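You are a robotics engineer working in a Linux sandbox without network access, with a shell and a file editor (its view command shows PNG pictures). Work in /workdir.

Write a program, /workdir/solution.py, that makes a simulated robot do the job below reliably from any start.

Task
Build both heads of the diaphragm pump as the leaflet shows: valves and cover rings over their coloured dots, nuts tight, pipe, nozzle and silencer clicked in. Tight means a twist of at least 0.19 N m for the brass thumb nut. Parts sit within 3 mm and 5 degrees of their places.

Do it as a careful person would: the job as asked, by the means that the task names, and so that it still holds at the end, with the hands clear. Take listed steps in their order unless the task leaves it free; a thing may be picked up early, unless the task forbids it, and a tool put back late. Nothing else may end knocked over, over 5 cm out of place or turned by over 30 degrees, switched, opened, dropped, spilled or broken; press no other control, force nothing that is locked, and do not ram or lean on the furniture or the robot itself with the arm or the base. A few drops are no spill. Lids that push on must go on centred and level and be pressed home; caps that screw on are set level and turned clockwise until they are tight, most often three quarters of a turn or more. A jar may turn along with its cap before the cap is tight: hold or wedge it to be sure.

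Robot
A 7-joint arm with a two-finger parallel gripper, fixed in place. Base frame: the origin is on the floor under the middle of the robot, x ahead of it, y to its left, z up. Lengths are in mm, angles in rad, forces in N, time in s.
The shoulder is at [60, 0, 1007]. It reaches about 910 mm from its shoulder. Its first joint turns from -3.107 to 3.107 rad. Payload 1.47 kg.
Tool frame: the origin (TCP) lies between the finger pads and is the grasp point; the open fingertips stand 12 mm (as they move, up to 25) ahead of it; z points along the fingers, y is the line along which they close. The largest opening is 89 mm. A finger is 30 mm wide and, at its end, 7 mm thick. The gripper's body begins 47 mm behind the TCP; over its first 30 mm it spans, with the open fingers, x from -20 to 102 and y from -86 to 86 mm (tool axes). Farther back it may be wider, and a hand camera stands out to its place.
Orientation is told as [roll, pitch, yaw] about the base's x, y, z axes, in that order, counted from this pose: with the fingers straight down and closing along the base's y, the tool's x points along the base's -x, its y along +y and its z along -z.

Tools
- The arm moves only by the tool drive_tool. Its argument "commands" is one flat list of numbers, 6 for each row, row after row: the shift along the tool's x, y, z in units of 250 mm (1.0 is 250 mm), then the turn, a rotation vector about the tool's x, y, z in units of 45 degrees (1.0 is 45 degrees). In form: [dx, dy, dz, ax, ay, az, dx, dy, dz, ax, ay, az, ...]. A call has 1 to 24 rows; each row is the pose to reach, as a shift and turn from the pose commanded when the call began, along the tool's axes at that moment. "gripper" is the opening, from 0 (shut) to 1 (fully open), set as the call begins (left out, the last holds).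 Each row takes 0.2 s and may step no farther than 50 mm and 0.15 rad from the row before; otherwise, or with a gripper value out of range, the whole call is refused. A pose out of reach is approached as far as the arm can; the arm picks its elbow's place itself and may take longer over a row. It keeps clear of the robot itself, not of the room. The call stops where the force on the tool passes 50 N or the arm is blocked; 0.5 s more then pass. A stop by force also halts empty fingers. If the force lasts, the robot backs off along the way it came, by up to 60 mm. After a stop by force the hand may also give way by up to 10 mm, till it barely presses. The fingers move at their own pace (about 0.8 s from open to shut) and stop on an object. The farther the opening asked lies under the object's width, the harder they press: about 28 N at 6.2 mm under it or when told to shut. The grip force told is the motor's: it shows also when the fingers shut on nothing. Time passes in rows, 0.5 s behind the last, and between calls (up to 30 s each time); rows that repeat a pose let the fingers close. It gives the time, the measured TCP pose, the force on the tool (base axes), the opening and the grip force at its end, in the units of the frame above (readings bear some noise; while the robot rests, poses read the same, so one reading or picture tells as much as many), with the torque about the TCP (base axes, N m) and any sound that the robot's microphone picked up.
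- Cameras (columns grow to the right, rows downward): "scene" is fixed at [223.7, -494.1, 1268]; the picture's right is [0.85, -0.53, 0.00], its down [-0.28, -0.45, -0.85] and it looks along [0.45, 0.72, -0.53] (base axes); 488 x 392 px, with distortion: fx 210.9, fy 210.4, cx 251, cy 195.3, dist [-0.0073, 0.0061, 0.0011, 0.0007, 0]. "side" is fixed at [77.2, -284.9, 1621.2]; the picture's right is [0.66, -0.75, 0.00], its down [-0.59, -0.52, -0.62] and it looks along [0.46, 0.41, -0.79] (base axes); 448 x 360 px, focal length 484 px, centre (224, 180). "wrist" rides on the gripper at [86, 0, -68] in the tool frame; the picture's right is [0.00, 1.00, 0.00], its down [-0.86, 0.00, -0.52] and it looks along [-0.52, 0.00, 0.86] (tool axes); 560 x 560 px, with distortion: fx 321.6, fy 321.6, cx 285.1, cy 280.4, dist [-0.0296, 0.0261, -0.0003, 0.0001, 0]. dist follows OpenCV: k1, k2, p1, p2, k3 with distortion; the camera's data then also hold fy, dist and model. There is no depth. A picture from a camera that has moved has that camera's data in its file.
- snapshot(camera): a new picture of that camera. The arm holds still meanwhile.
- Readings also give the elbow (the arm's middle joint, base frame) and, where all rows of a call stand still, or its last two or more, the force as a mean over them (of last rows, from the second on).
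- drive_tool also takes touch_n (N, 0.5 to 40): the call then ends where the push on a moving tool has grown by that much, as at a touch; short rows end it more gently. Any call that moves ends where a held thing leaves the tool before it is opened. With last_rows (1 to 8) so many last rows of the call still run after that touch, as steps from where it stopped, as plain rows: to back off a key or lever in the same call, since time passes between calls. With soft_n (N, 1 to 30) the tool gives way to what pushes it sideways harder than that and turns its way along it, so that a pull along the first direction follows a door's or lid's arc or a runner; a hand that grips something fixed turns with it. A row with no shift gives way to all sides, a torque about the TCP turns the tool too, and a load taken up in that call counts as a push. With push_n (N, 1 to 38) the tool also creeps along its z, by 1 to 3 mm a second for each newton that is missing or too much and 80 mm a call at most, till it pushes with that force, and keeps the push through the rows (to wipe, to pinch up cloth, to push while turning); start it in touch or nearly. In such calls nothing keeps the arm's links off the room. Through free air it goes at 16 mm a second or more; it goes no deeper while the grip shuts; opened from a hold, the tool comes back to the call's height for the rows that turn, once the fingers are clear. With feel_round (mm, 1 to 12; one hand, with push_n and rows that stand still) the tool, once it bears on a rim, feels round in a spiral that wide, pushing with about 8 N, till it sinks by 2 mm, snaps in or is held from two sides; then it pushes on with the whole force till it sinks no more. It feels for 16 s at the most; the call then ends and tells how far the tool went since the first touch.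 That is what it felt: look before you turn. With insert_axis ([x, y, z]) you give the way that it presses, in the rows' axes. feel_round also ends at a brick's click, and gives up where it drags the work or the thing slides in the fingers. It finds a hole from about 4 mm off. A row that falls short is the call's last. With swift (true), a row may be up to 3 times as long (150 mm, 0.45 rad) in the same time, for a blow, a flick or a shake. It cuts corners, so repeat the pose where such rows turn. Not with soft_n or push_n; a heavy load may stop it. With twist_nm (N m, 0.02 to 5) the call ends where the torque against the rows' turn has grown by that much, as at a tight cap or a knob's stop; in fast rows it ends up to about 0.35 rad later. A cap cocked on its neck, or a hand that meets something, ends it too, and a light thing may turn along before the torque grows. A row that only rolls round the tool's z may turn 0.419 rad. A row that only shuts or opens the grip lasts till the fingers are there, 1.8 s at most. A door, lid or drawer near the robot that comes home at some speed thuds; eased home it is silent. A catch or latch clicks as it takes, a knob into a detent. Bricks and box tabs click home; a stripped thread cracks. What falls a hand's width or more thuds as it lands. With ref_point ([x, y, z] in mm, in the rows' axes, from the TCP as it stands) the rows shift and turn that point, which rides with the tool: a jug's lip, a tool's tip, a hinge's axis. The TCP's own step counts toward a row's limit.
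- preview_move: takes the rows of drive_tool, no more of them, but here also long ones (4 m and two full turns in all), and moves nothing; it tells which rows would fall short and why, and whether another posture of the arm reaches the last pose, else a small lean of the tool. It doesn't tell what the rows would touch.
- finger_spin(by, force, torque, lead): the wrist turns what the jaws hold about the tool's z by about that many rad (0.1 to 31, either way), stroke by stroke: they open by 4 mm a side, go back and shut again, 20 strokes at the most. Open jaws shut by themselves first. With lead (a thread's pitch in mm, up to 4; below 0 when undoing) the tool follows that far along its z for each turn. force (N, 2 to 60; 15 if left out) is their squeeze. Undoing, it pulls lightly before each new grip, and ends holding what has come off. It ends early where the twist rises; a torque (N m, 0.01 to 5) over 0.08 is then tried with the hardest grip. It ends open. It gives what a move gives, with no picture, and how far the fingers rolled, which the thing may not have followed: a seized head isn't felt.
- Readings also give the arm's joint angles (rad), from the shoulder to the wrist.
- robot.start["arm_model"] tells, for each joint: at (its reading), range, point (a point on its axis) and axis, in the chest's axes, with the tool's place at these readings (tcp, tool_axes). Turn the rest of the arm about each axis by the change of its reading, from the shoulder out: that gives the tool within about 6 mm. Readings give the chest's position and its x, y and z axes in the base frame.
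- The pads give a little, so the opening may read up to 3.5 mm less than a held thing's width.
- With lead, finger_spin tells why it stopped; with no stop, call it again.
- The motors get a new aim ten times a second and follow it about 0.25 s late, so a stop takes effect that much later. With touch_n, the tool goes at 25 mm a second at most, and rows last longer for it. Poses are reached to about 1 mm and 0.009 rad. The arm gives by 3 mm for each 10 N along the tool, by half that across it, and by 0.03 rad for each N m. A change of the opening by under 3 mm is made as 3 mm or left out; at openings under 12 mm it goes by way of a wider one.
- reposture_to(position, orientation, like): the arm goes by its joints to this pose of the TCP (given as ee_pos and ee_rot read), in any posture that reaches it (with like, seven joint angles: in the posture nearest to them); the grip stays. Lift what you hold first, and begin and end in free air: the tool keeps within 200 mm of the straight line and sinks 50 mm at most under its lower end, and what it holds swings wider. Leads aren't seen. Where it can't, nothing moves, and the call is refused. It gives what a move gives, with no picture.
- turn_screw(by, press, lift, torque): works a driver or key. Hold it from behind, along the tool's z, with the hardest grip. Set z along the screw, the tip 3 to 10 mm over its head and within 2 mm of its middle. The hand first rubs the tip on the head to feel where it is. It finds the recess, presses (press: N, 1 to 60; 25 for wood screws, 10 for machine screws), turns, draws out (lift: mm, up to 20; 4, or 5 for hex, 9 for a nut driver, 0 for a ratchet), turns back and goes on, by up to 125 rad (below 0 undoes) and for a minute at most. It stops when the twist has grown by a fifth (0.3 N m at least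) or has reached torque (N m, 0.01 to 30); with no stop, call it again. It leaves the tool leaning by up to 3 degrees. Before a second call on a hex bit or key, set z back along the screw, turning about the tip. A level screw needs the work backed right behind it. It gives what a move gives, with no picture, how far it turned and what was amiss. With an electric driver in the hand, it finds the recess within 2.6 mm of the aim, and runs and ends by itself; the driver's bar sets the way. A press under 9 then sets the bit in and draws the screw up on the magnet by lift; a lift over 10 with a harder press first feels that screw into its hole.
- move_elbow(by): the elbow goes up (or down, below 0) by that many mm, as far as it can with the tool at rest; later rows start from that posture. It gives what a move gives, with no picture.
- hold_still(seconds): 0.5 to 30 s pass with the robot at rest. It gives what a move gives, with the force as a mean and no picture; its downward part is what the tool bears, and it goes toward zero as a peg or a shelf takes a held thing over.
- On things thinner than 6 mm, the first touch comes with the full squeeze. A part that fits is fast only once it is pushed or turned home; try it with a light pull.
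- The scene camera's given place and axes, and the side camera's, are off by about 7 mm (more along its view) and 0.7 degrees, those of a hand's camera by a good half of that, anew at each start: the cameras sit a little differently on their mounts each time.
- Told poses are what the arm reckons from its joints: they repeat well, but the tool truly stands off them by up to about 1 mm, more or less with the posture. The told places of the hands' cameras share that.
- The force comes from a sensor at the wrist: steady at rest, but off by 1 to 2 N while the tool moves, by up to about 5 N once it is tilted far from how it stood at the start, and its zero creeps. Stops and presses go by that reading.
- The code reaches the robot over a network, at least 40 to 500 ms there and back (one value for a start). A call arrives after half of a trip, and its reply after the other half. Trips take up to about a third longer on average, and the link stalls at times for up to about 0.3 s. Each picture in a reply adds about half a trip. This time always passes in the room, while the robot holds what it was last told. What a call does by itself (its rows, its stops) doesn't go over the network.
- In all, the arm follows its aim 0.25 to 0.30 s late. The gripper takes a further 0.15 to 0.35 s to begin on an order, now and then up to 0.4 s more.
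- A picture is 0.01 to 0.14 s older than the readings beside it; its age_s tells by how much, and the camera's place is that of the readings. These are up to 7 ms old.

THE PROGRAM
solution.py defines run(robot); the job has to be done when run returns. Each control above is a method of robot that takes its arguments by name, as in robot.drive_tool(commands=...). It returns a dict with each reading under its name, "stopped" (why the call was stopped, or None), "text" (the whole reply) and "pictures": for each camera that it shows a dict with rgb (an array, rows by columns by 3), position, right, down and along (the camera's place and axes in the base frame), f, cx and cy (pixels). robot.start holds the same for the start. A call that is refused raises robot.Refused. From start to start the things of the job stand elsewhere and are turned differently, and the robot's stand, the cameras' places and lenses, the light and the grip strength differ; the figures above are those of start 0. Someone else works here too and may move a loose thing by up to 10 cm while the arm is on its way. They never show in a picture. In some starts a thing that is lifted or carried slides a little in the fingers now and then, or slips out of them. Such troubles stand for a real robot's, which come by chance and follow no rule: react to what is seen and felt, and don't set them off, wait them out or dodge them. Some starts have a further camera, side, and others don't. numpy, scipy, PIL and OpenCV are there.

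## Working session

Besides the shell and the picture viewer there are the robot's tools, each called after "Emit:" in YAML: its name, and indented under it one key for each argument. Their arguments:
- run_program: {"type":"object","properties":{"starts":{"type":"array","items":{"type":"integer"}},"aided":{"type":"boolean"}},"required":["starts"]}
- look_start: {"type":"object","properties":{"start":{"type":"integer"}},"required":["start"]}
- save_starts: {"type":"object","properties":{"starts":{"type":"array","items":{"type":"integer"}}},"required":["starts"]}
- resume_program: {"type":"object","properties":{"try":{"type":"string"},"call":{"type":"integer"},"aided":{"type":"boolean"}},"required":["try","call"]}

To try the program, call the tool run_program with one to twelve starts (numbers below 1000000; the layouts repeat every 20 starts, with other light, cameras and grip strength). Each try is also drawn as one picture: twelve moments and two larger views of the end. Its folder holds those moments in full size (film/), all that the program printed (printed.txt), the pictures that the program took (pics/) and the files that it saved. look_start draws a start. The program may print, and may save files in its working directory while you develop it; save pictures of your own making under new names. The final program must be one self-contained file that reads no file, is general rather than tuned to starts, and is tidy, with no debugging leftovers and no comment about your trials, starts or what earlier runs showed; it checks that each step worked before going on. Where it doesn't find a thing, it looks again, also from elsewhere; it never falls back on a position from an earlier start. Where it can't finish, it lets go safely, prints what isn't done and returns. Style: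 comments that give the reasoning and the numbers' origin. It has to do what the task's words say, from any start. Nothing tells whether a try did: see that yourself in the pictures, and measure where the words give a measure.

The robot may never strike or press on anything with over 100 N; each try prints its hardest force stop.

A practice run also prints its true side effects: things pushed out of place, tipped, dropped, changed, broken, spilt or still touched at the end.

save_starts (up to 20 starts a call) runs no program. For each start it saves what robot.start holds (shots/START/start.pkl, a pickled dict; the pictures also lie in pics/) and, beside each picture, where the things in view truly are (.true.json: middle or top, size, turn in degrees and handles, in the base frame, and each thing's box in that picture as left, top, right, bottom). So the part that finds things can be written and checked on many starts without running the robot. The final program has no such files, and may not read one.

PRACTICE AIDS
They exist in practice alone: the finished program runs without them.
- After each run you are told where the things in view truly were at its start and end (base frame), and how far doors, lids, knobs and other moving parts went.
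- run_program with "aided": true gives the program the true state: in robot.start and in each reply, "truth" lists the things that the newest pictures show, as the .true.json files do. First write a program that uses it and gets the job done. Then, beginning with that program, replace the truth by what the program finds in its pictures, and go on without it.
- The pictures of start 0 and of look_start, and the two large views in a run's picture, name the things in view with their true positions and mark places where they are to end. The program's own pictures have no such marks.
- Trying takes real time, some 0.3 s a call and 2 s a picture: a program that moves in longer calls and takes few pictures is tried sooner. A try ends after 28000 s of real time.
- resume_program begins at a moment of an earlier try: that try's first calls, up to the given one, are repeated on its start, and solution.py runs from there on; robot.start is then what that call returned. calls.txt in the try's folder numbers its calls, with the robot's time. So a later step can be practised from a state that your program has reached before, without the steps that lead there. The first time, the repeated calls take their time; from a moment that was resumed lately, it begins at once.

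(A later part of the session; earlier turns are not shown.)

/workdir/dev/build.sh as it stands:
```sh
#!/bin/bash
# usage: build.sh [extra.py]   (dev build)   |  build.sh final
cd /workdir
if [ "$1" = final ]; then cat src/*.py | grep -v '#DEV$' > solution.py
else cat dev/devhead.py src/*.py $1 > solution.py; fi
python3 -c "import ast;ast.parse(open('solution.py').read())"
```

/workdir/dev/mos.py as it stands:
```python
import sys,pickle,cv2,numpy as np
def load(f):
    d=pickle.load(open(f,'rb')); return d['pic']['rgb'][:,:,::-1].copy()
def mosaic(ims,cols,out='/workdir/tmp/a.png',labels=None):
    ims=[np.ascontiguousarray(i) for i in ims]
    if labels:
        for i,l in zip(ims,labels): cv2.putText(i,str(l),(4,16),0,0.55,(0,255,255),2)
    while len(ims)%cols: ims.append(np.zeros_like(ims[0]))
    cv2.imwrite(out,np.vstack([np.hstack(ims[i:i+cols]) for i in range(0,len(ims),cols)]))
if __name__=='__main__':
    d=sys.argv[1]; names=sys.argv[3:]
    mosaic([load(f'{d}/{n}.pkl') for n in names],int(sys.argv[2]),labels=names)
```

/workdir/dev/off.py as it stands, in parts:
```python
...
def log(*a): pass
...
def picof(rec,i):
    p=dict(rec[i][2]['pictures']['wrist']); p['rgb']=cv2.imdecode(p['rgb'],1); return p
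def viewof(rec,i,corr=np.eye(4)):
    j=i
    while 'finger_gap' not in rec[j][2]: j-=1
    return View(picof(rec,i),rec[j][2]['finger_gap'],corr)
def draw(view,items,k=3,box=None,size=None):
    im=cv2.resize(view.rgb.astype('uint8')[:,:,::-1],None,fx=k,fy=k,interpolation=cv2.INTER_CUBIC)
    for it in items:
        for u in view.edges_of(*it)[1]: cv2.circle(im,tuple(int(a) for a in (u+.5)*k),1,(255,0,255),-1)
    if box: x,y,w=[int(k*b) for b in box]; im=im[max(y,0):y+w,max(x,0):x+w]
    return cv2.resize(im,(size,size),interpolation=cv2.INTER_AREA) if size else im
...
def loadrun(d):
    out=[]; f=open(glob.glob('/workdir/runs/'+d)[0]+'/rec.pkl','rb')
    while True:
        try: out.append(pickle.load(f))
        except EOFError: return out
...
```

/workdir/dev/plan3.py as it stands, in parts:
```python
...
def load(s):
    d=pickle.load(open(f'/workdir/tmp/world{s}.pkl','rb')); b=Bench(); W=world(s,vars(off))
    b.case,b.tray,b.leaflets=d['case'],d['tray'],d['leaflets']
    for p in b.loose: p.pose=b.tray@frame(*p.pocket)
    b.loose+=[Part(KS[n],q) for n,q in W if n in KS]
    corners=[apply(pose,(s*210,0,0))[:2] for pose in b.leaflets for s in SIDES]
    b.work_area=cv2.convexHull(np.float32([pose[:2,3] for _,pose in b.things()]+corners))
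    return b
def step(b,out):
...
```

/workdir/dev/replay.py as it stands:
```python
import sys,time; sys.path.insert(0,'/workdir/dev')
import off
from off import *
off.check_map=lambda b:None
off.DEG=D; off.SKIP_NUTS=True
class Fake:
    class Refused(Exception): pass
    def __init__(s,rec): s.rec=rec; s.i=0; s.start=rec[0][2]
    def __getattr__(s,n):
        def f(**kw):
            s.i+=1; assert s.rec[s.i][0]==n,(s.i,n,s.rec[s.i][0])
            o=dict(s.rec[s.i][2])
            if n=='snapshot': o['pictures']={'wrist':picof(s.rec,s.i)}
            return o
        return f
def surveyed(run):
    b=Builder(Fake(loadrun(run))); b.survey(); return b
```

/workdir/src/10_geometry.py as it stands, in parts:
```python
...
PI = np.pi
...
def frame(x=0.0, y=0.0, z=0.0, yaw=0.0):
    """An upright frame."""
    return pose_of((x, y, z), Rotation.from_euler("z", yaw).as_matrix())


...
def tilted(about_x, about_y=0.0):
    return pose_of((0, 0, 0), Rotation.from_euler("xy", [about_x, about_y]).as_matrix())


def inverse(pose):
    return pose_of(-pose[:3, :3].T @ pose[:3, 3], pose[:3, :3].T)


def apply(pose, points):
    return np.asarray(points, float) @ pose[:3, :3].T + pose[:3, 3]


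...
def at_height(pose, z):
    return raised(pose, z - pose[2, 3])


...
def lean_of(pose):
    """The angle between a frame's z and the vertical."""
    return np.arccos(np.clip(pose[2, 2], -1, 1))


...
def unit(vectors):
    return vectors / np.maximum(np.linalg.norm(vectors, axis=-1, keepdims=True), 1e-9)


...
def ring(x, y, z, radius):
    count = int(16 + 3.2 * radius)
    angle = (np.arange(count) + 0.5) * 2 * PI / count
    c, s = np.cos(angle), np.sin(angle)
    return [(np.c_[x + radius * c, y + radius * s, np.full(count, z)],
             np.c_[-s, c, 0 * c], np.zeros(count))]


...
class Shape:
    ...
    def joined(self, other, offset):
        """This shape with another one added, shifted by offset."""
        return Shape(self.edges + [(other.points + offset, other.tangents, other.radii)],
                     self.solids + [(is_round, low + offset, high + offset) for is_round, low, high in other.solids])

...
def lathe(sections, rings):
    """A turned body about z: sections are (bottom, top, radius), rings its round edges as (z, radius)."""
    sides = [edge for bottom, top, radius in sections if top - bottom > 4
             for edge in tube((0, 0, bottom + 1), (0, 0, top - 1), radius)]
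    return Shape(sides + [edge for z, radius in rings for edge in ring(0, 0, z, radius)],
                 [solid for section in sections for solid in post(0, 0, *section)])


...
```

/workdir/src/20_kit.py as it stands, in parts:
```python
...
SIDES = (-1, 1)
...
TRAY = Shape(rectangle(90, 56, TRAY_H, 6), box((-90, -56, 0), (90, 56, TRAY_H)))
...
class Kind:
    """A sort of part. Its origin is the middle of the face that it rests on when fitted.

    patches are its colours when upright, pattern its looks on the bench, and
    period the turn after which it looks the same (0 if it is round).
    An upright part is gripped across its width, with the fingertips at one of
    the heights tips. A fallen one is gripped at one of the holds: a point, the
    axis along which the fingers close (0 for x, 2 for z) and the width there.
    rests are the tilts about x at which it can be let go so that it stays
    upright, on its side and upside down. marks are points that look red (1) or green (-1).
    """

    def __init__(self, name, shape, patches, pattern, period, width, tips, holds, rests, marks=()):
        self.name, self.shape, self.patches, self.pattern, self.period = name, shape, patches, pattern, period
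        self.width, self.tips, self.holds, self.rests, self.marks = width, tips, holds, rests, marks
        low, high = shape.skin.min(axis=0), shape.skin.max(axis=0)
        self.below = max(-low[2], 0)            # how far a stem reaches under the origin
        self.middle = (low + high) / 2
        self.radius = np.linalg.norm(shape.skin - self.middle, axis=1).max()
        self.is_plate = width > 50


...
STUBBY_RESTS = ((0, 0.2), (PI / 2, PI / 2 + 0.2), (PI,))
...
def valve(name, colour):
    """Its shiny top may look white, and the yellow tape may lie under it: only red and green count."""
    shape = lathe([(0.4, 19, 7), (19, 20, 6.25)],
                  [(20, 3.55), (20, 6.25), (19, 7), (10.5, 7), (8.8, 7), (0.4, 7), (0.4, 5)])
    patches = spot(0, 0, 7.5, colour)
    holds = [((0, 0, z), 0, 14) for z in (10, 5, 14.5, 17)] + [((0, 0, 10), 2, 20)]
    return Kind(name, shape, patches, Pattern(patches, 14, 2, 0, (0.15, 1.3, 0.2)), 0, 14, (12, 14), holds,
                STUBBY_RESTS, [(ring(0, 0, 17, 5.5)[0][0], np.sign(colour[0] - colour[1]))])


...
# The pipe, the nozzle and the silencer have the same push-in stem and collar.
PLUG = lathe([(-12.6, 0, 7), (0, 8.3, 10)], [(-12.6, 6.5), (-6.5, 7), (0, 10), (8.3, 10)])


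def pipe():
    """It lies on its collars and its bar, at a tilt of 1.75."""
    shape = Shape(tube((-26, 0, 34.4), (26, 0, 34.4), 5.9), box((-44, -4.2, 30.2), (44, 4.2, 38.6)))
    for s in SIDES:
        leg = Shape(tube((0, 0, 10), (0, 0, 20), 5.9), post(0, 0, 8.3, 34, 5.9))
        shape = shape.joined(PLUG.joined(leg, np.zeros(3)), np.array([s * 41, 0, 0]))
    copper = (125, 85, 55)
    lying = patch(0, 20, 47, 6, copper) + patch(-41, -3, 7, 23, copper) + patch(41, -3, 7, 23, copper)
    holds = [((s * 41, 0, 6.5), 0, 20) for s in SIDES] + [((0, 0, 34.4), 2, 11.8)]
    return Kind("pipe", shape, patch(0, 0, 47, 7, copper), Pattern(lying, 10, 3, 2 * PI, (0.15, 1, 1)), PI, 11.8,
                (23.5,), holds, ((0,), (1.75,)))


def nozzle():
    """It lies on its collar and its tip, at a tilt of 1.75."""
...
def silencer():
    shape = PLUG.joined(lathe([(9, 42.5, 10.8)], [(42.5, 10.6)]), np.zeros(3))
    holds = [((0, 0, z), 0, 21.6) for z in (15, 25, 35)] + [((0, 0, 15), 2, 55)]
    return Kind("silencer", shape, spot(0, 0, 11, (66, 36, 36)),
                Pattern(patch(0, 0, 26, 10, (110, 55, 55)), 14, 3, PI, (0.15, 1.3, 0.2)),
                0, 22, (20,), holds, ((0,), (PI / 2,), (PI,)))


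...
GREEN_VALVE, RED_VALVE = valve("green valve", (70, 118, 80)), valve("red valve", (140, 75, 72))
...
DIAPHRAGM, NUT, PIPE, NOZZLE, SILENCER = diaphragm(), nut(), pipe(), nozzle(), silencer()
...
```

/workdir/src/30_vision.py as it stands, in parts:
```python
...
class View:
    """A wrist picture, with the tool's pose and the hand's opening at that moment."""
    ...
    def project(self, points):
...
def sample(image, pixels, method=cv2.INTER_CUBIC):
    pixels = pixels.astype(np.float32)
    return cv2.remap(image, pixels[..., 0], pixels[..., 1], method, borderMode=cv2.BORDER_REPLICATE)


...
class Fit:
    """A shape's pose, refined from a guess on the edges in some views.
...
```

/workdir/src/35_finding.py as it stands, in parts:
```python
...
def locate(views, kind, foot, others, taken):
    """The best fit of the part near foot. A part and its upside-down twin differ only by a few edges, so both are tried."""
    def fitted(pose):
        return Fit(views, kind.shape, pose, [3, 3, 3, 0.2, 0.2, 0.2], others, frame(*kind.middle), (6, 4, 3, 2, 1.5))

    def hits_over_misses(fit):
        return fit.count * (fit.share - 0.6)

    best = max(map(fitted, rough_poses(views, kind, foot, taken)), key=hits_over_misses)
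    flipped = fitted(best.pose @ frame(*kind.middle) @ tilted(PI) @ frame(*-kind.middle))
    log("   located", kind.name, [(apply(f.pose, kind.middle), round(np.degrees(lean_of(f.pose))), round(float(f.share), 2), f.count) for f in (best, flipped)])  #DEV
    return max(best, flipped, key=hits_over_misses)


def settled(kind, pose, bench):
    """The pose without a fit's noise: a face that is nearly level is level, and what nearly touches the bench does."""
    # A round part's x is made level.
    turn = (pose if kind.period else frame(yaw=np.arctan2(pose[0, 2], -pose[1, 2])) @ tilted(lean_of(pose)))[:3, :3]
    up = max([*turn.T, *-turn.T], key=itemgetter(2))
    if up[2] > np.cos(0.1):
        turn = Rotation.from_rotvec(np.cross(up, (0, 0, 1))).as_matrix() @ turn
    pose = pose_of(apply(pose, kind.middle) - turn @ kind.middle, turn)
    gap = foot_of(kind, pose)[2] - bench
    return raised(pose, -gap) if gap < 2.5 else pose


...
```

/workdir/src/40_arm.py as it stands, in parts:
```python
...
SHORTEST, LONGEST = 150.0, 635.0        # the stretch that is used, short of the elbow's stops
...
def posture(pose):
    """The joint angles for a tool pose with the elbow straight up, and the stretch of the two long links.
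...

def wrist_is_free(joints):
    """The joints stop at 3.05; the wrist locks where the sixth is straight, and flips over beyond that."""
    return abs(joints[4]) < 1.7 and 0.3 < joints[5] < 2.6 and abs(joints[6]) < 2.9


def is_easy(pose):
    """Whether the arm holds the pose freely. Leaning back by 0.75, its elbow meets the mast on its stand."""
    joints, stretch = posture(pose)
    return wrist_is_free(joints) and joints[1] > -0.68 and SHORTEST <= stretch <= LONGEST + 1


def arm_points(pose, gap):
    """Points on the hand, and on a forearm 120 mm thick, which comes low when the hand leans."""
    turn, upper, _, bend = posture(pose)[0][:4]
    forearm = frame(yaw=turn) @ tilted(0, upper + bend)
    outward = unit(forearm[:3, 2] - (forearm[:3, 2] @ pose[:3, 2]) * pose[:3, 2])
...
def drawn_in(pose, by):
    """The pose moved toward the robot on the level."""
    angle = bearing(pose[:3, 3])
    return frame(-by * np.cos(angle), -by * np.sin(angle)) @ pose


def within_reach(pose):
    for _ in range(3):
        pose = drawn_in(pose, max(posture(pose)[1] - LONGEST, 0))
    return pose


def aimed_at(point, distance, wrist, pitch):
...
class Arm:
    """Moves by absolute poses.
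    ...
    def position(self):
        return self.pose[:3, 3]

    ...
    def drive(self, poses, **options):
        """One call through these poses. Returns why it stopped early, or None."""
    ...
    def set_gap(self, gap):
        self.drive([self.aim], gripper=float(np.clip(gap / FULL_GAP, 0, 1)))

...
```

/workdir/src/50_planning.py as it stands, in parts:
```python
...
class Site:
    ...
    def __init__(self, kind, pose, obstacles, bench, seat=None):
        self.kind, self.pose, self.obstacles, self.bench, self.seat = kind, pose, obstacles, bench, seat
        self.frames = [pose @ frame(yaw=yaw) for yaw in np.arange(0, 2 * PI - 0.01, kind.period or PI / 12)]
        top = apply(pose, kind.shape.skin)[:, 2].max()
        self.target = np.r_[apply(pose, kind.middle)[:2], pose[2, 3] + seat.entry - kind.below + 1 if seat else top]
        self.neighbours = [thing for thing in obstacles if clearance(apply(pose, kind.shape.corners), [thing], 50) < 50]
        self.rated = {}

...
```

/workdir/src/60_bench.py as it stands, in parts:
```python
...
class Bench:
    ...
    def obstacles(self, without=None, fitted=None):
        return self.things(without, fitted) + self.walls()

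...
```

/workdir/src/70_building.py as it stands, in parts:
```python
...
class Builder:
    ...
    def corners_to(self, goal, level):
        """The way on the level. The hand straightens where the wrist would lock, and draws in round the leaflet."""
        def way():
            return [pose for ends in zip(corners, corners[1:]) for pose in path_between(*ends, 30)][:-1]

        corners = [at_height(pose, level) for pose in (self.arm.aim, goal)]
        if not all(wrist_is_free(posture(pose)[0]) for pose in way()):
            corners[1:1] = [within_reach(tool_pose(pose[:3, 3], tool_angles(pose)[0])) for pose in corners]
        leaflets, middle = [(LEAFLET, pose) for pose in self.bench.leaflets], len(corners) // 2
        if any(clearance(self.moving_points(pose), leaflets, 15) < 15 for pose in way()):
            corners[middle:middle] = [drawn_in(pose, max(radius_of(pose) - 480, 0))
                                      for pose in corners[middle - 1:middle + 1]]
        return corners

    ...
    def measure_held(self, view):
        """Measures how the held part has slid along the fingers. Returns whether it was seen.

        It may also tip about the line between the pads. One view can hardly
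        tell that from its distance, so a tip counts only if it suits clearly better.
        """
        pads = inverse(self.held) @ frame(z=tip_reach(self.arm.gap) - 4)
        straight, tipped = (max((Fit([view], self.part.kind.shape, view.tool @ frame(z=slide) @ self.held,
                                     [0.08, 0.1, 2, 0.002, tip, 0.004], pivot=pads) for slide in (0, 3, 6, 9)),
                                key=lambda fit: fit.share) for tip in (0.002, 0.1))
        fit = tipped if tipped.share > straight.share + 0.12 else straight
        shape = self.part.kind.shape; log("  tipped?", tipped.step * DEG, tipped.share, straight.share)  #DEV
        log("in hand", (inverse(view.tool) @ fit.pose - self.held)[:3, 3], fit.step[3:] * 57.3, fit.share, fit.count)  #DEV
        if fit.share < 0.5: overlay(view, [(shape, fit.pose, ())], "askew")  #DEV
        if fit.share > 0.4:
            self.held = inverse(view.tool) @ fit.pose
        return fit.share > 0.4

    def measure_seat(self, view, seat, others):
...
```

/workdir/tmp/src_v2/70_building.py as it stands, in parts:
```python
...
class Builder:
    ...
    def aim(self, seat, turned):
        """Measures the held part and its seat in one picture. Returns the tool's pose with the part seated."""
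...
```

View /workdir/tmp/a.png

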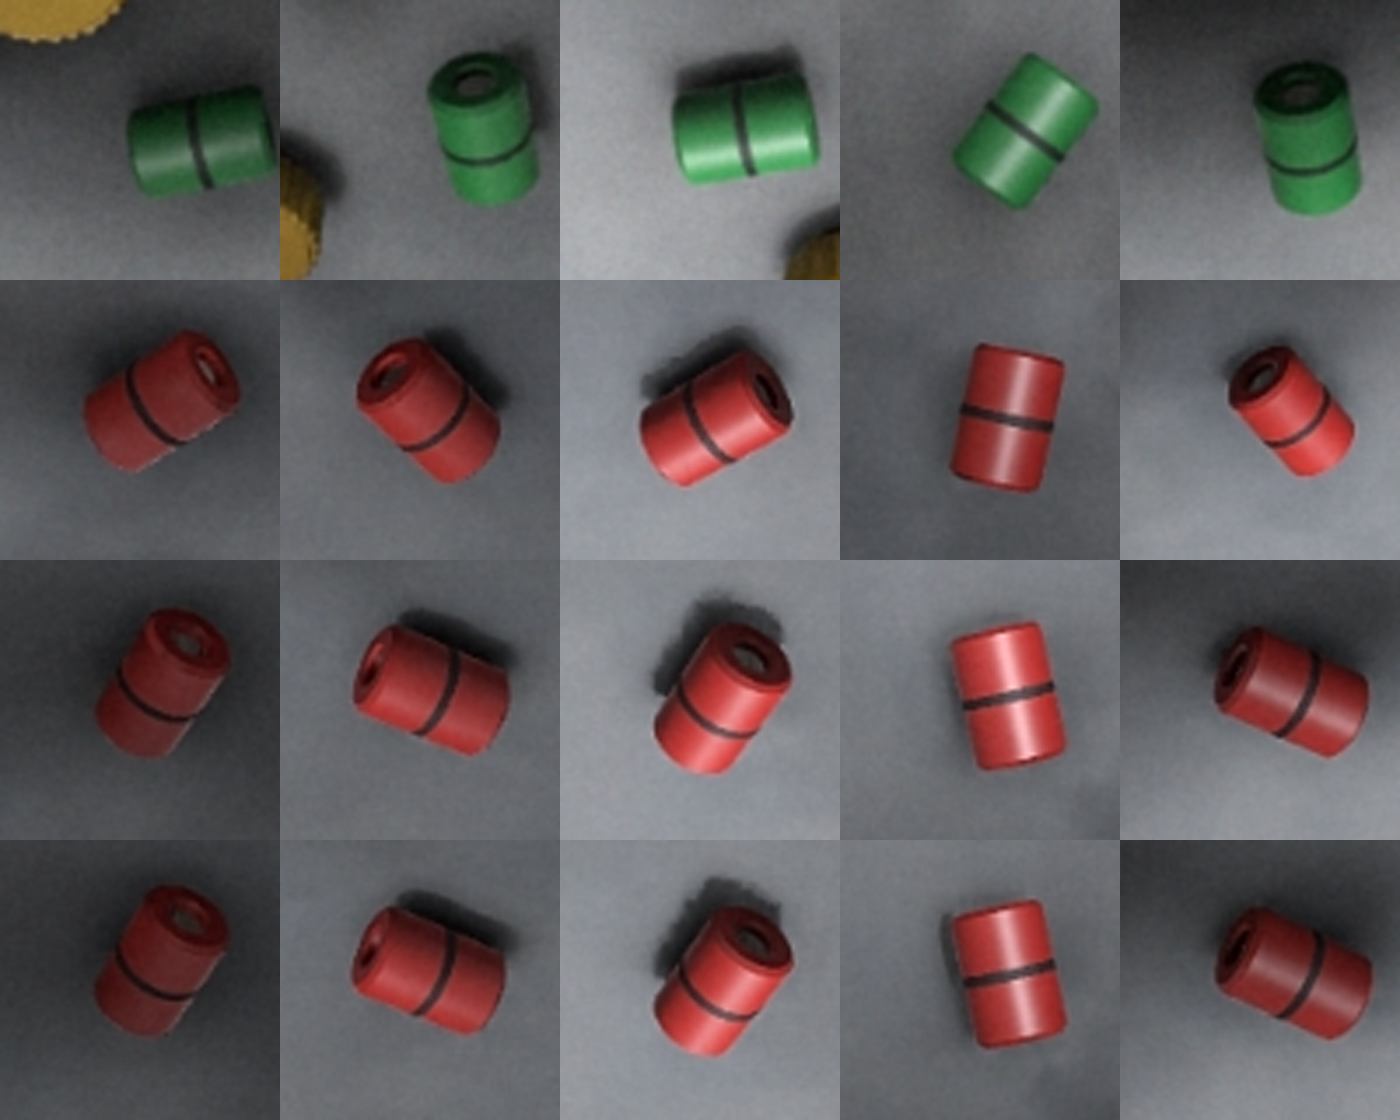

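```bash
cd /workdir && cat > dev/t14.py <<'E'
import sys; sys.path.insert(0,'/workdir/dev')
from replay import *
sym=lathe([(0,1,6.25),(1,19,7),(19,20,6.25)],[(z,r) for h,r in ((10,3.55),(10,6.25),(9,7),(0.85,7)) for z in (10-h,10+h)])
ims=[]
for run,lo,hi,c in (('022_start121',96,141,(339,179,720)),('022_start124',92,137,(358,376,720)),('022_start124',168,209,(623,301,720)),('022_start124',243,284,(618,297,720))):
    rec=loadrun(run)
    views=[viewof(rec,i) for i in range(27,54) if rec[i][0]=='snapshot']
    import re
    b=surveyed(run) if 'last' not in globals() or last!=run else b; last=run
    vs=[viewof(rec,i,b.arm.correction) for i in [i for i in range(lo,hi+1) if rec[i][0]=='snapshot'][-5:]]
    f=locate(vs,GREEN_VALVE,np.array(c,float),[],np.zeros((0,3)))
    f=Fit(vs,sym,f.pose,[1,1,1,.1,.1,.1],pivot=frame(z=10)); print(run,lo,'axis',f.pose[:3,2],round(f.share,2))
    for z,r in ((0,3.55),(20,3.55),(0,6.25),(20,6.25),(1,7),(19,7),(9.15,7),(10.85,7)):
        g=Fit(vs,Shape(ring(0,0,z,r),sym.solids),f.pose,[0,0,1,0,0,0],reaches=(2,1.5,1.5)); print(f'   z{z} r{r}: {g.step[2]:+.2f} s{g.share:.1f} n{g.count}',end='')
    print()
    # rectified end faces
    for z,s in ((0,-1),(20,1)):
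        v=max(vs,key=lambda v:s*unit(v.eye-f.pose[:3,3])@f.pose[:3,2]); ax=s*f.pose[:3,2]; side=unit(np.cross(ax,[0,0,1])); up=np.cross(side,ax)
        a,bb=np.meshgrid(np.linspace(-8,8,300),np.linspace(8,-8,300)); P=apply(f.pose,(0,0,z))+a[...,None]*side+bb[...,None]*up
        im=sample(v.rgb,v.project(P)); im=np.clip(im/im.max()*255,0,255).astype('uint8')[:,:,::-1].copy(); d=unit(v.eye-apply(f.pose,(0,0,z)))
        cv2.putText(im,f'z{z} {d@side/(d@ax):.2f} {d@up/(d@ax):.2f}',(3,16),0,.6,(0,255,255),1); ims.append(im)
cv2.imwrite('/workdir/tmp/a.png',np.vstack([np.hstack(ims[0::2]),np.hstack(ims[1::2])]))
E
python3 dev/t14.py
```

```text
022_start121 96 axis [-0. -1.  0.] 0.85
   z0 r3.55: +0.13 s0.8 n69   z20 r3.55: +0.17 s0.9 n75   z0 r6.25: +0.00 s0.9 n133   z20 r6.25: -0.07 s0.8 n137   z1 r7: -0.13 s0.8 n133   z19 r7: +0.11 s0.8 n137   z9.15 r7: +0.08 s0.9 n112   z10.85 r7: -0.18 s0.9 n112
022_start124 92 axis [ 0.7  -0.71  0.  ] 0.88
   z0 r3.55: +0.20 s0.9 n67   z20 r3.55: -0.08 s0.6 n81   z0 r6.25: +0.08 s0.9 n130   z20 r6.25: -0.07 s0.9 n144   z1 r7: -0.11 s0.9 n137   z19 r7: +0.31 s0.8 n150   z9.15 r7: +0.05 s1.0 n112   z10.85 r7: -0.15 s1.0 n112
022_start124 168 axis [ 0.7  -0.71  0.  ] 0.88
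   z0 r3.55: +0.06 s0.8 n66   z20 r3.55: +0.06 s0.8 n81   z0 r6.25: +0.01 s0.9 n130   z20 r6.25: -0.03 s0.9 n144   z1 r7: -0.14 s0.8 n134   z19 r7: +0.15 s0.8 n149   z9.15 r7: +0.06 s1.0 n113   z10.85 r7: -0.12 s1.0 n113
022_start124 243 axis [-0.7   0.71 -0.  ] 0.88
   z0 r3.55: -0.03 s0.7 n81   z20 r3.55: -0.08 s0.8 n67   z0 r6.25: +0.04 s0.9 n144   z20 r6.25: -0.01 s0.9 n131   z1 r7: -0.19 s0.8 n150   z19 r7: +0.14 s0.9 n134   z9.15 r7: +0.10 s1.0 n114   z10.85 r7: -0.06 s1.0 n114
```

View /workdir/tmp/a.png

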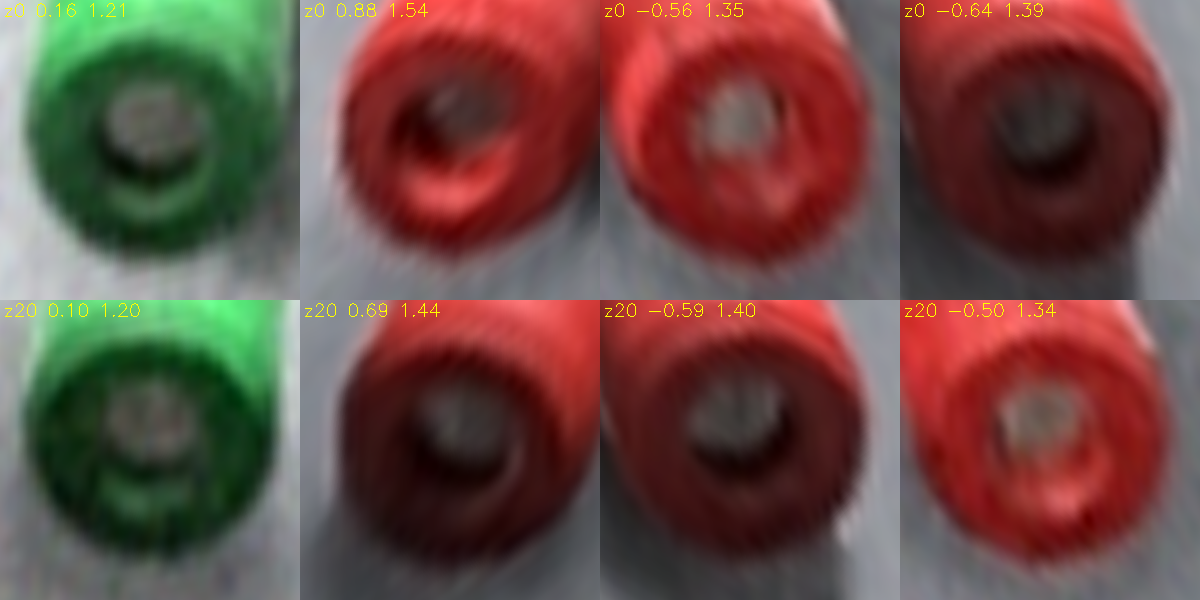

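```bash
cd /workdir && for s in 148 136 129; do awk '/PART pipe/,/entered/' runs/022_start$s/log.txt | grep -E "seen|gripped|closed|in hand|tipped|drive [0-9]+ \{\}" | sed 's/  */ /g' | cut -c1-150 | head -9; done; awk '/PART pipe/,/entered/' runs/022_start148/log.txt | grep -E "closed|in hand" | cut -d']' -f1 | tr -d '[' | tr '\n' ' '
```

```text
[691] seen pipe [ 0.43 0.07 -0. -0. 0. 0.11] 0.813 176 grip [0. 0. 0.] 24
[696] gripped [ 0.39 -0.05 -0.83 -0. 0. -0.02] 0.811 11.9 [ 1.7 -0.9 0.1]
[698] closed [ 0.28 0.12 -0. -0. -0. -0.12] 0.661
[699] drive 6 {} [450.51 310.88 804.54] [ 0.11 0.42 -0.05] [ 1.8 -0.6 -1. ] 11.9 [ 0.05 2.12 -0.95] 
[700] drive 2 {} [450.11 310.58 820.04] [-0.29 0.12 -0.4 ] [ 1.7 -0.4 -0.7] 11.9 [ 0.05 2.11 -0.95] 
[702] drive 4 {} [445.81 224.88 880.64] [0.16 0.22 0.23] [ 1.6 -0.8 -1.1] 11.9 [-0.04 2.26 -0.63] 
[704] drive 2 {} [444.61 195.88 895.04] [ 0.55 -0.18 -0.37] [ 1.3 -0.7 -1. ] 11.9 [-0.07 2.3 -0.52] 
[706] drive 2 {} [443.61 181.88 910.54] [0.34 0.12 0.13] [ 1.8 -1. -1.4] 11.9 [-0.08 2.3 -0.46] 
[708] drive 2 {} [439.81 110.18 925.64] [ 0.51 -0.09 0.23] [ 1.6 -1. -1.2] 11.9 [ 0. 2.38 -0.23] 
[701] seen pipe [ 1.78 -2.6 -0. -0. 0. 0.39] 0.728 175 grip [0. 0. 0.] 24
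[706] gripped [ 0.22 -0.25 -0.82 0. -0. -0.21] 0.75 11.5 [0.4 0.1 0.1]
[708] closed [ 0.06 0.72 -0. -0. -0. 1.07] 0.723
[709] drive 6 {} [623.2 222.98 804.39] [-0.7 -0.04 0.46] [ 0.2 -0.1 -0.6] 11.5 [ 0.04 1.63 -1.18] 
[710] drive 2 {} [623.5 222.98 820.29] [-0.4 -0.04 0.4 ] [ 0.3 -0.1 -0.6] 11.5 [ 0.04 1.62 -1.18] 
[712] drive 3 {} [606.61 171.28 865.29] [-0.39 -0.18 -0. ] [ 0.4 -0.1 -1.1] 11.5 [ 0.01 1.75 -0.68] 
[714] drive 4 {} [604.11 161.18 925.19] [ 0.5 0.03 -0.1 ] [ 0.6 -0.1 -0.9] 11.5 [-0.01 1.7 -0.58] 
[716] drive 2 {} [596.81 140.78 940.09] [-0.04 0.26 -0.2 ] [ 0.7 -0.1 -0.6] 11.5 [ 0.01 1.73 -0.37] 
[721] tipped? [ 0.03 -0.02 -0.23 0.01 1.81 -0.03] 0.65 0.588
[727] seen pipe [ 2.27 0.08 -0. -0. 0. -0.04] 0.692 176 grip [0. 0. 0.] 24
[732] gripped [ 0.56 -0.1 -1.25 -0. 0. -0.15] 0.777 12.2 [-0.1 0.3 0.3]
[734] closed [ 0.12 0.35 0. -0. -0. 0.59] 0.704
[735] drive 6 {} [409.14 298. 803.5 ] [ 0.17 -0.05 -0.03] [ 0.1 0.4 -1.3] 11.5 [ 0.03 2.28 -0.92] 
[736] drive 2 {} [409.14 297.9 819.6 ] [ 0.17 -0.15 -0.15] [ 0.1 -0.1 -0.8] 11.5 [ 0.03 2.27 -0.92] 
[738] drive 2 {} [430.74 243.5 834.79] [ 0.02 0.09 -0.07] [-0.2 0.2 -0.8] 11.5 [-0.01 2.32 -1.02] 
[740] drive 3 {} [436.74 230.1 864.59] [ 0.59 0.35 -0.27] [-0.1 0. -1.1] 11.5 [-0.02 2.3 -1.06] 
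[742] drive 4 {} [441.84 216.6 924.79] [ 0.25 0.51 -0.07] [-0.2 0.2 -1.2] 11.5 [-0.03 2.23 -1.08] 
[744] drive 2 {} [447.04 203.2 939.69] [ 0.02 0.77 -0.17] [-0.2 0. -1.1] 11.5 [-0.04 2.21 -1.11] 
698 714 
```

```bash
cd /workdir && cat > dev/t15.py <<'E'
import sys; sys.path.insert(0,'/workdir/dev')
from replay import *
b=surveyed('022_start148'); rec=loadrun('022_start148'); C=b.arm.correction
snaps=[i for i in range(684,716) if rec[i][0]=='snapshot']; print(snaps)
V=[viewof(rec,i,C) for i in snaps]
p=[q for q in b.bench.loose if q.kind is PIPE][0].pose
f=Fit(V[:2],PIPE.shape,p,[2,2,1,0,0,.05],b.bench.obstacles([q for q in b.bench.loose if q.kind is PIPE][0])[:2]); print(f.step,f.share,f.pose[:3,3])
held=inverse(V[2].tool)@f.pose
ims=[draw(V[0],[(PIPE.shape,f.pose)],3,(110,160,340),600),draw(V[2],[(PIPE.shape,f.pose)],3,(110,200,340),600)]
for s in (0,4): ims.append(draw(V[3],[(PIPE.shape,V[3].tool@frame(z=s)@held)],3,(110,200,340),600))
cv2.imwrite('/workdir/tmp/a.png',np.vstack([np.hstack(ims[:2]),np.hstack(ims[2:])]))
E
python3 dev/t15.py
```

```text
[684, 691, 695, 698, 714]
[ 0.29  0.06 -0.02 -0.    0.    0.  ] 0.78671026 [450.38 310.6  737.55]
```

View /workdir/tmp/a.png

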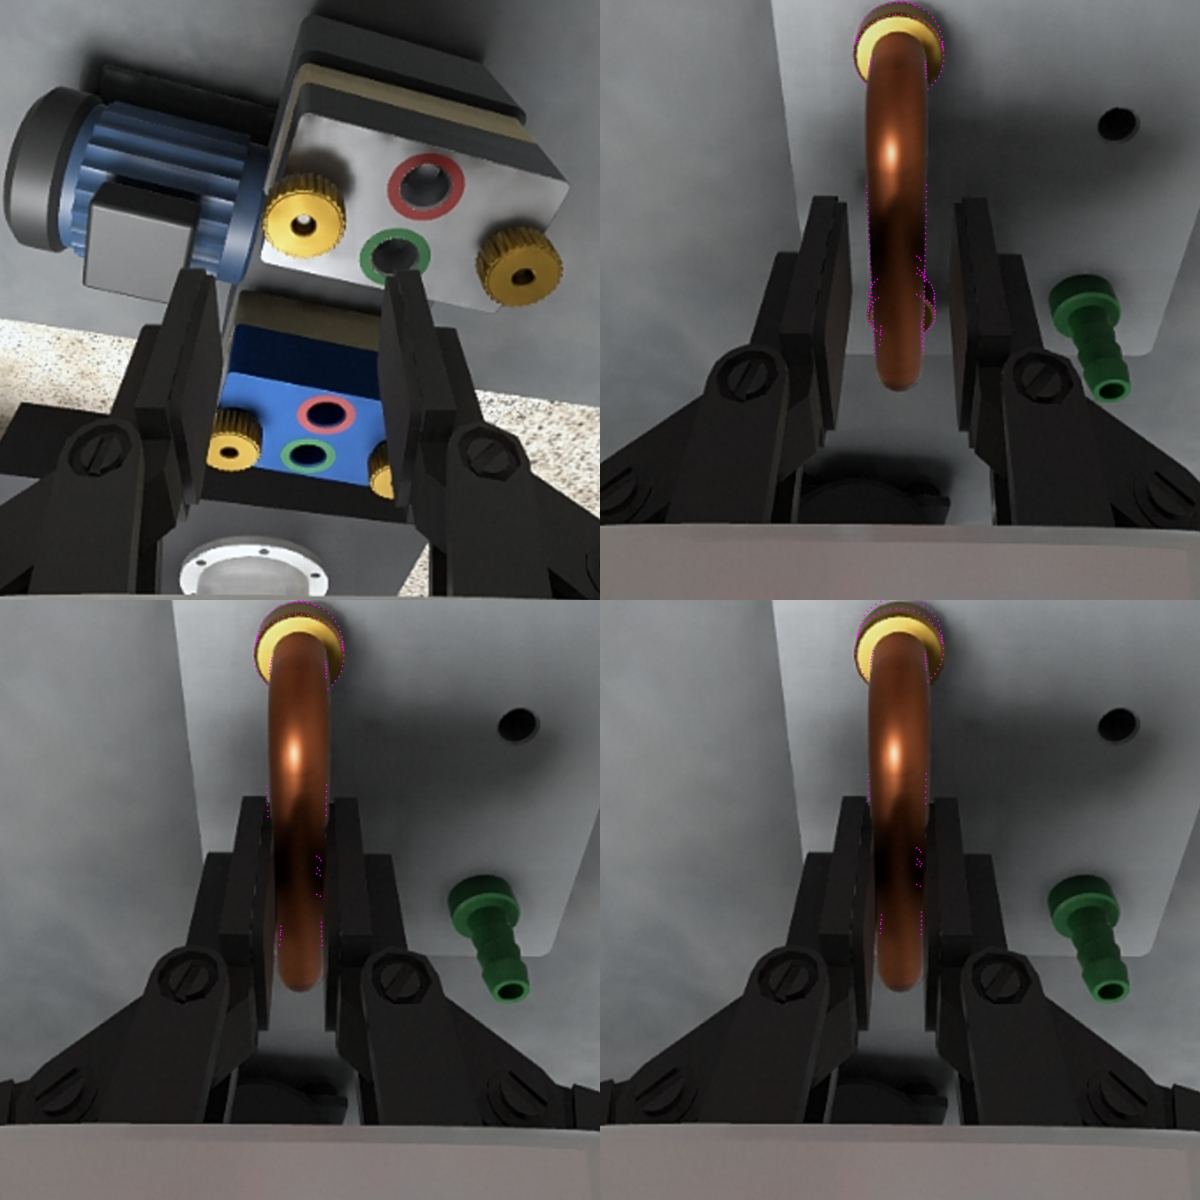

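```bash
cd /workdir && sed -i 's/range(684,716)/range(690,716)/; s/(110,160,340)/(205,150,160)/; s/(110,200,340)/(205,180,160)/g; s/,3,(205/,6,(205/g' dev/t15.py && cat >> dev/t15.py <<'E'
for s in (0,1,2,3,4,6):
    g=Fit([V[3]],PIPE.shape,V[3].tool@frame(z=s)@held,[.08,.1,2,.002,.002,.004]); print(s,(inverse(V[3].tool)@g.pose-held)[:3,3],g.share,g.count)
E
python3 dev/t15.py
```

```text
[691, 695, 698, 714]
[ 0.87  0.01 -0.96 -0.    0.    0.  ] 0.813426 [450.37 310.01 736.61]
0 [ 0.03 -0.06  2.51] 0.7146346 124
1 [ 0.02 -0.06  2.62] 0.7052712 124
2 [ 0.02 -0.06  2.62] 0.7141185 124
3 [ 0.02 -0.06  2.68] 0.71381384 124
4 [ 0.01 -0.06  2.75] 0.70547694 124
6 [ 0.   -0.06  2.86] 0.70189345 124
```

View /workdir/tmp/a.png

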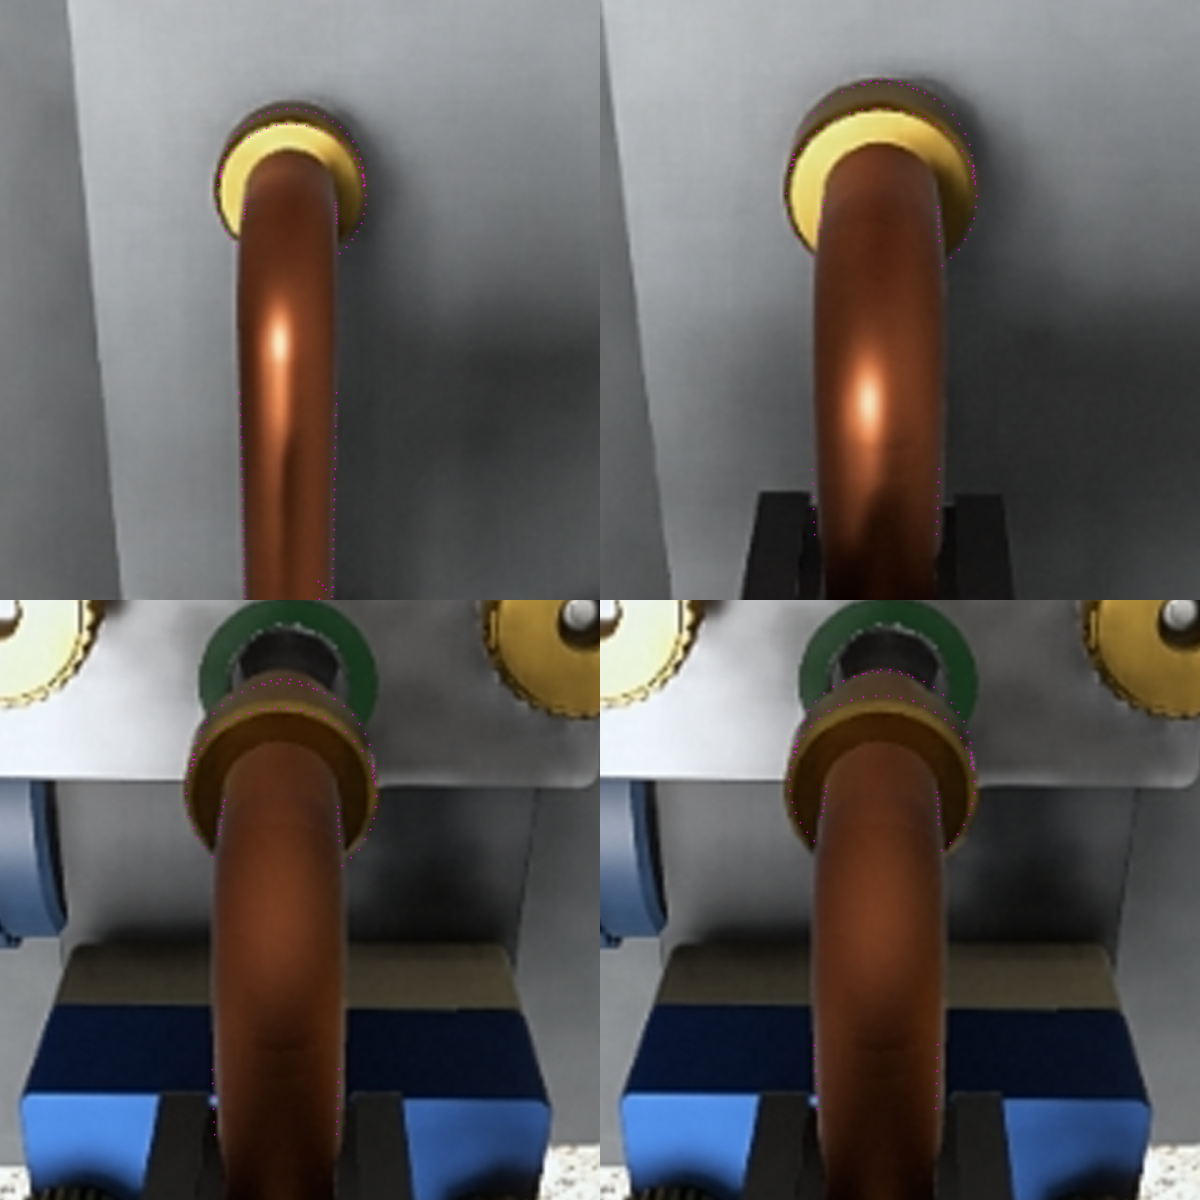

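```bash
cd /workdir && cat > dev/t16.py <<'E'
import sys,re; sys.path.insert(0,'/workdir/dev')
from replay import *
import off
data=[]
if not os.path.exists('/workdir/tmp/picks.pkl'):
  for run in ('020_start120','020_start123','020_start132','022_start148','022_start136','022_start129'):
    b=surveyed(run); rec=loadrun(run); C=b.arm.correction; cur=None
    for l in open(f'/workdir/runs/{run}/log.txt'):
        m=re.match(r'\[(\d+)\]\s+(.*)',l)
        if not m: continue
        if re.match('PART (pipe|nozzle|silencer)',m[2]): cur=dict(run=run,kind=m[2].split()[1],n=int(m[1]))
        if cur and m[2].startswith('in hand'):
            sn=[i for i in range(cur['n']+1,int(m[1])+1) if rec[i][0]=='snapshot']
            cur['V']=[(picof(rec,i),rec[i-1][2]['finger_gap'],C) for i in sn]; cur['tray']=b.bench.tray
            cur['pose']=[q for q in b.bench.loose if q.kind.name==cur['kind']][0].pose; data.append(cur); cur=None
  pickle.dump(data,open('/workdir/tmp/picks.pkl','wb'))
data=pickle.load(open('/workdir/tmp/picks.pkl','rb'))
for rings in ([(0,10),(8.3,10)],[(0,10),(7.2,10),(8.1,9.1)],[(0.8,10),(7.2,10),(8,9.2)],[(0,10),(7.6,10)]):
    off.PLUG=lathe([(-12.6,0,7),(0,rings[1][0],10),(rings[1][0],8.3,9)] if len(rings)>2 else [(-12.6,0,7),(0,rings[1][0],10)],[(-12.6,6.5),(-6.5,7)]+rings)
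    print(rings)
    for name,kind in (('pipe',pipe()),('nozzle',nozzle()),('silencer',silencer())):
        out=[]
        for d in data:
            if d['kind']!=name: continue
            V=[View(*a) for a in d['V']]; o=[(TRAY,d['tray'])]; turn=.05*bool(kind.period)
            s=Fit(V[:1],kind.shape,d['pose'],[4,4,0,0,0,turn],o,reaches=(12,7,4,2,1.5)); s=Fit(V[:2],kind.shape,s.pose,[1,1,.7,0,0,turn],o)
            c=Fit(V[2:3],kind.shape,s.pose,[1,2,0,0,0,turn],o); held=inverse(V[2].tool)@c.pose
            f=max((Fit(V[3:4],kind.shape,V[3].tool@frame(z=sl)@held,[.08,.1,2,.002,.002,.004]) for sl in (0,3,6,9)),key=lambda f:f.share)
            out.append(f'{s.step[2]:+.1f}/{s.share:.2f} {(inverse(V[3].tool)@f.pose-held)[2,3]:+.1f}/{f.share:.2f}')
        print('  ',name[:4],' | '.join(out))
E
python3 dev/t16.py
```

```text
[(0, 10), (8.3, 10)]
   pipe -0.7/0.71 +3.5/0.64 | -1.2/0.76 +5.8/0.69 | -1.0/0.68 +1.4/0.61 | -0.8/0.81 +3.8/0.67 | -0.8/0.75 +4.0/0.59 | -1.3/0.78 +3.2/0.66
   nozz +0.6/0.90 -0.0/0.86 | +0.3/0.88 +0.1/0.63 | -0.0/0.72 -0.6/0.45 | -0.3/0.88 -0.1/0.74 | +0.9/0.83 +0.0/0.78 | +0.0/0.89 -0.0/0.62
   sile -0.1/0.81 +0.1/0.75 | -0.4/0.79 +0.1/0.61 | -0.5/0.68 -0.2/0.61 | -0.3/0.90 +0.0/0.78 | +0.7/0.77 +0.0/0.69 | -0.1/0.68 -0.1/0.58
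[(0, 10), (7.2, 10), (8.1, 9.1)]
   pipe +0.8/0.66 +0.1/0.76 | +0.3/0.66 +3.0/0.72 | +0.2/0.52 +0.1/0.62 | +0.5/0.72 +0.6/0.70 | +0.3/0.64 +3.6/0.58 | +0.4/0.66 +0.2/0.65
   nozz +0.1/0.71 +1.4/0.61 | +0.1/0.70 +0.5/0.58 | +0.6/0.61 +0.3/0.46 | +0.5/0.74 +1.0/0.68 | +0.7/0.67 +2.0/0.58 | +0.2/0.58 +1.0/0.61
   sile -0.2/0.75 +0.2/0.69 | -0.4/0.74 +0.3/0.60 | -0.5/0.65 +0.1/0.59 | -0.4/0.84 +0.1/0.76 | +0.6/0.71 +0.1/0.60 | -0.4/0.65 +0.0/0.58
[(0.8, 10), (7.2, 10), (8, 9.2)]
   pipe +0.7/0.67 +0.6/0.77 | +0.8/0.73 +3.4/0.73 | +0.5/0.58 -0.0/0.61 | +1.3/0.80 +0.1/0.68 | +0.1/0.65 +3.4/0.58 | +0.5/0.67 +0.1/0.74
   nozz +0.2/0.73 +0.1/0.61 | +0.0/0.70 +0.1/0.61 | +0.7/0.59 +0.0/0.46 | +0.8/0.69 +1.2/0.65 | +0.7/0.67 +0.1/0.71 | -0.0/0.58 +1.2/0.66
   sile -0.2/0.75 +0.2/0.70 | -0.5/0.74 +0.2/0.62 | -0.5/0.66 +0.0/0.61 | -0.4/0.84 +0.1/0.75 | +0.7/0.74 +0.1/0.65 | -0.3/0.65 +0.0/0.58
[(0, 10), (7.6, 10)]
   pipe -0.6/0.70 +3.8/0.63 | -0.8/0.77 +6.3/0.69 | -0.7/0.66 +1.1/0.56 | -0.5/0.80 +3.9/0.63 | -0.8/0.75 +4.0/0.55 | -0.9/0.78 +3.6/0.60
   nozz +0.3/0.77 -0.1/0.71 | +0.2/0.80 +1.0/0.57 | -0.3/0.74 -0.8/0.57 | -0.5/0.83 -0.1/0.73 | +0.8/0.75 -0.0/0.72 | -0.2/0.78 -0.1/0.69
   sile -0.1/0.77 +0.2/0.73 | -0.4/0.79 +0.2/0.57 | -0.5/0.66 +0.0/0.63 | -0.4/0.85 +0.1/0.79 | +0.7/0.71 +0.1/0.71 | -0.3/0.65 +0.0/0.61
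```

```bash
cd /workdir && cat > dev/ed.py <<'E'
def sub(f,a,b,n=1):
    f='/workdir/src/'+[x for x in __import__('os').listdir('/workdir/src') if x.startswith(str(f))][0]
    s=open(f).read(); assert s.count(a)>=1,(f,a); open(f,'w').write(s.replace(a,b) if n==0 else s.replace(a,b,n))
E
python3 - <<'E'
import sys; sys.path.insert(0,'/workdir/dev')
from ed import sub
sub(20,'''    upright, on its side and upside down. marks are points that look red (1) or green (-1).
    """

    def __init__(self, name, shape, patches, pattern, period, width, tips, holds, rests, marks=()):
''','''    upright, on its side and upside down. marks are points that look red (1)
    or green (-1). A reversible part is the same at both ends.
    """

    def __init__(self, name, shape, patches, pattern, period, width, tips, holds, rests, marks=(), is_reversible=False):
''')
sub(20,'''        self.is_plate = width > 50
''','''        self.flip = frame(*self.middle) @ tilted(PI) @ frame(*-self.middle)
        self.is_plate, self.is_reversible = width > 50, is_reversible
''')
sub(20,'''    shape = lathe([(0.4, 19, 7), (19, 20, 6.25)],
                  [(20, 3.55), (20, 6.25), (19, 7), (10.5, 7), (8.8, 7), (0.4, 7), (0.4, 5)])
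''','''    rings = [(10 + s * z, radius) for s in SIDES for z, radius in ((10, 3.55), (10, 6.25), (9.1, 7), (0.75, 7))]
    shape = lathe([(0, 0.9, 6.25), (0.9, 19.1, 7), (19.1, 20, 6.25)], rings)
''')
sub(20,'''                STUBBY_RESTS, [(ring(0, 0, 17, 5.5)[0][0], np.sign(colour[0] - colour[1]))])''',
'''                STUBBY_RESTS[:2], [(ring(0, 0, 17, 5.5)[0][0], np.sign(colour[0] - colour[1]))], True)''')
sub(20,'''PLUG = lathe([(-12.6, 0, 7), (0, 8.3, 10)], [(-12.6, 6.5), (-6.5, 7), (0, 10), (8.3, 10)])
''','''# The pipe's collars are chamfered.
STEM_RINGS = [(-12.6, 6.5), (-6.5, 7)]
PLUG = lathe([(-12.6, 0, 7), (0, 8.3, 10)], STEM_RINGS + [(0, 10), (8.3, 10)])
PIPE_PLUG = lathe([(-12.6, 0, 7), (0, 7.2, 10), (7.2, 8.3, 9)], STEM_RINGS + [(0.5, 10), (7.2, 10), (8, 9.15)])
''')
sub(20,"shape.joined(PLUG.joined(leg","shape.joined(PIPE_PLUG.joined(leg")
sub(35,"best.pose @ frame(*kind.middle) @ tilted(PI) @ frame(*-kind.middle))","best.pose @ kind.flip)")
sub(35,'''    # A round part's x is made level.
''','''    if kind.is_reversible and lean_of(pose) > PI / 2:
        pose = pose @ kind.flip
    # A round part's x is made level.
''')
sub(50,'''        top = apply(pose, kind.shape.skin)[:, 2].max()
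''','''        if kind.is_reversible and lean_of(pose) > 0.1:
            self.frames += [turned @ kind.flip for turned in self.frames]
        top = apply(pose, kind.shape.skin)[:, 2].max()
''')
sub(40,'''def within_reach(pose):
    for _ in range(3):
        pose = drawn_in(pose, max(posture(pose)[1] - LONGEST, 0))
''','''def within_reach(pose):
    """The pose moved toward the robot or away from it, as far as the arm's stretch needs."""
    for _ in range(3):
        stretch = posture(pose)[1]
        pose = drawn_in(pose, stretch - np.clip(stretch, SHORTEST + 5, LONGEST))
''')
sub(40,'''def wrist_is_free(joints):
    """The joints stop at 3.05; the wrist locks where the sixth is straight, and flips over beyond that."""
    return abs(joints[4]) < 1.7 and 0.3 < joints[5] < 2.6 and abs(joints[6]) < 2.9


def is_easy(pose):
    """Whether the arm holds the pose freely. Leaning back by 0.75, its elbow meets the mast on its stand."""
    joints, stretch = posture(pose)
    return wrist_is_free(joints) and joints[1] > -0.68 and SHORTEST <= stretch <= LONGEST + 1
''','''def is_easy(pose):
    """Whether the arm holds the pose freely.

    Leaning back by 0.75, the elbow meets the mast on the robot's stand. The wrist
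    locks where the sixth joint is straight and flips over beyond that; the seventh stops at 3.05.
    """
    joints, stretch = posture(pose)
    return (SHORTEST <= stretch <= LONGEST + 1 and joints[1] > -0.68
            and abs(joints[4]) < 1.7 and 0.3 < joints[5] < 2.6 and abs(joints[6]) < 2.9)
''')
sub(70,'''The hand straightens where the wrist would lock, and draws in round the leaflet."""''','''The hand straightens where its lean would strain the arm, and draws in round the leaflet."""''')
sub(70,'''        corners = [at_height(pose, level) for pose in (self.arm.aim, goal)]
        if not all(wrist_is_free(posture(pose)[0]) for pose in way()):''','''        corners = [within_reach(at_height(pose, level)) for pose in (self.arm.aim, goal)]
        if not all(map(is_easy, way())):''')
sub(70,'''        if fit.share > 0.4:
            self.held = inverse(view.tool) @ fit.pose
        return fit.share > 0.4
''','''        if fit.share > 0.4:
            self.held = inverse(view.tool) @ fit.pose
        return fit.share > 0.25
''')
E
grep -n wrist_is_free src/*.py dev/*.py
```

```text
(no output)
```

```bash
cd /workdir && cat > dev/x_torque.py <<'E'

def run(robot):
    arm=Arm(robot)
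    def nut():
        t=[u for u in robot.snapshot(camera='wrist').get('truth',[]) if 'nut' in u['name']]
        u=min(t,key=lambda u:np.linalg.norm(np.array(u['centre'])[:2]-arm.position[:2])) if t else {}
        return {k:v for k,v in u.items() if k not in ('name','box','size')}
    print(arm.gap,arm.reply['ft_torque'],nut())
    arm.set_gap(0)
    for k in range(14):
        arm.drive([arm.aim@frame(yaw=0.012 if k<8 else 0.03)]*3)
        r=robot.hold_still(seconds=0.5)
        print(k,r['ft_torque'],r['ee_rot'][2],r['grasp_force'],nut(),r.get('heard'))
        if abs(r['ft_torque'][2])>0.42: break
    arm.set_gap(50)
E
dev/build.sh dev/x_torque.py
```

```text
(no output)
```

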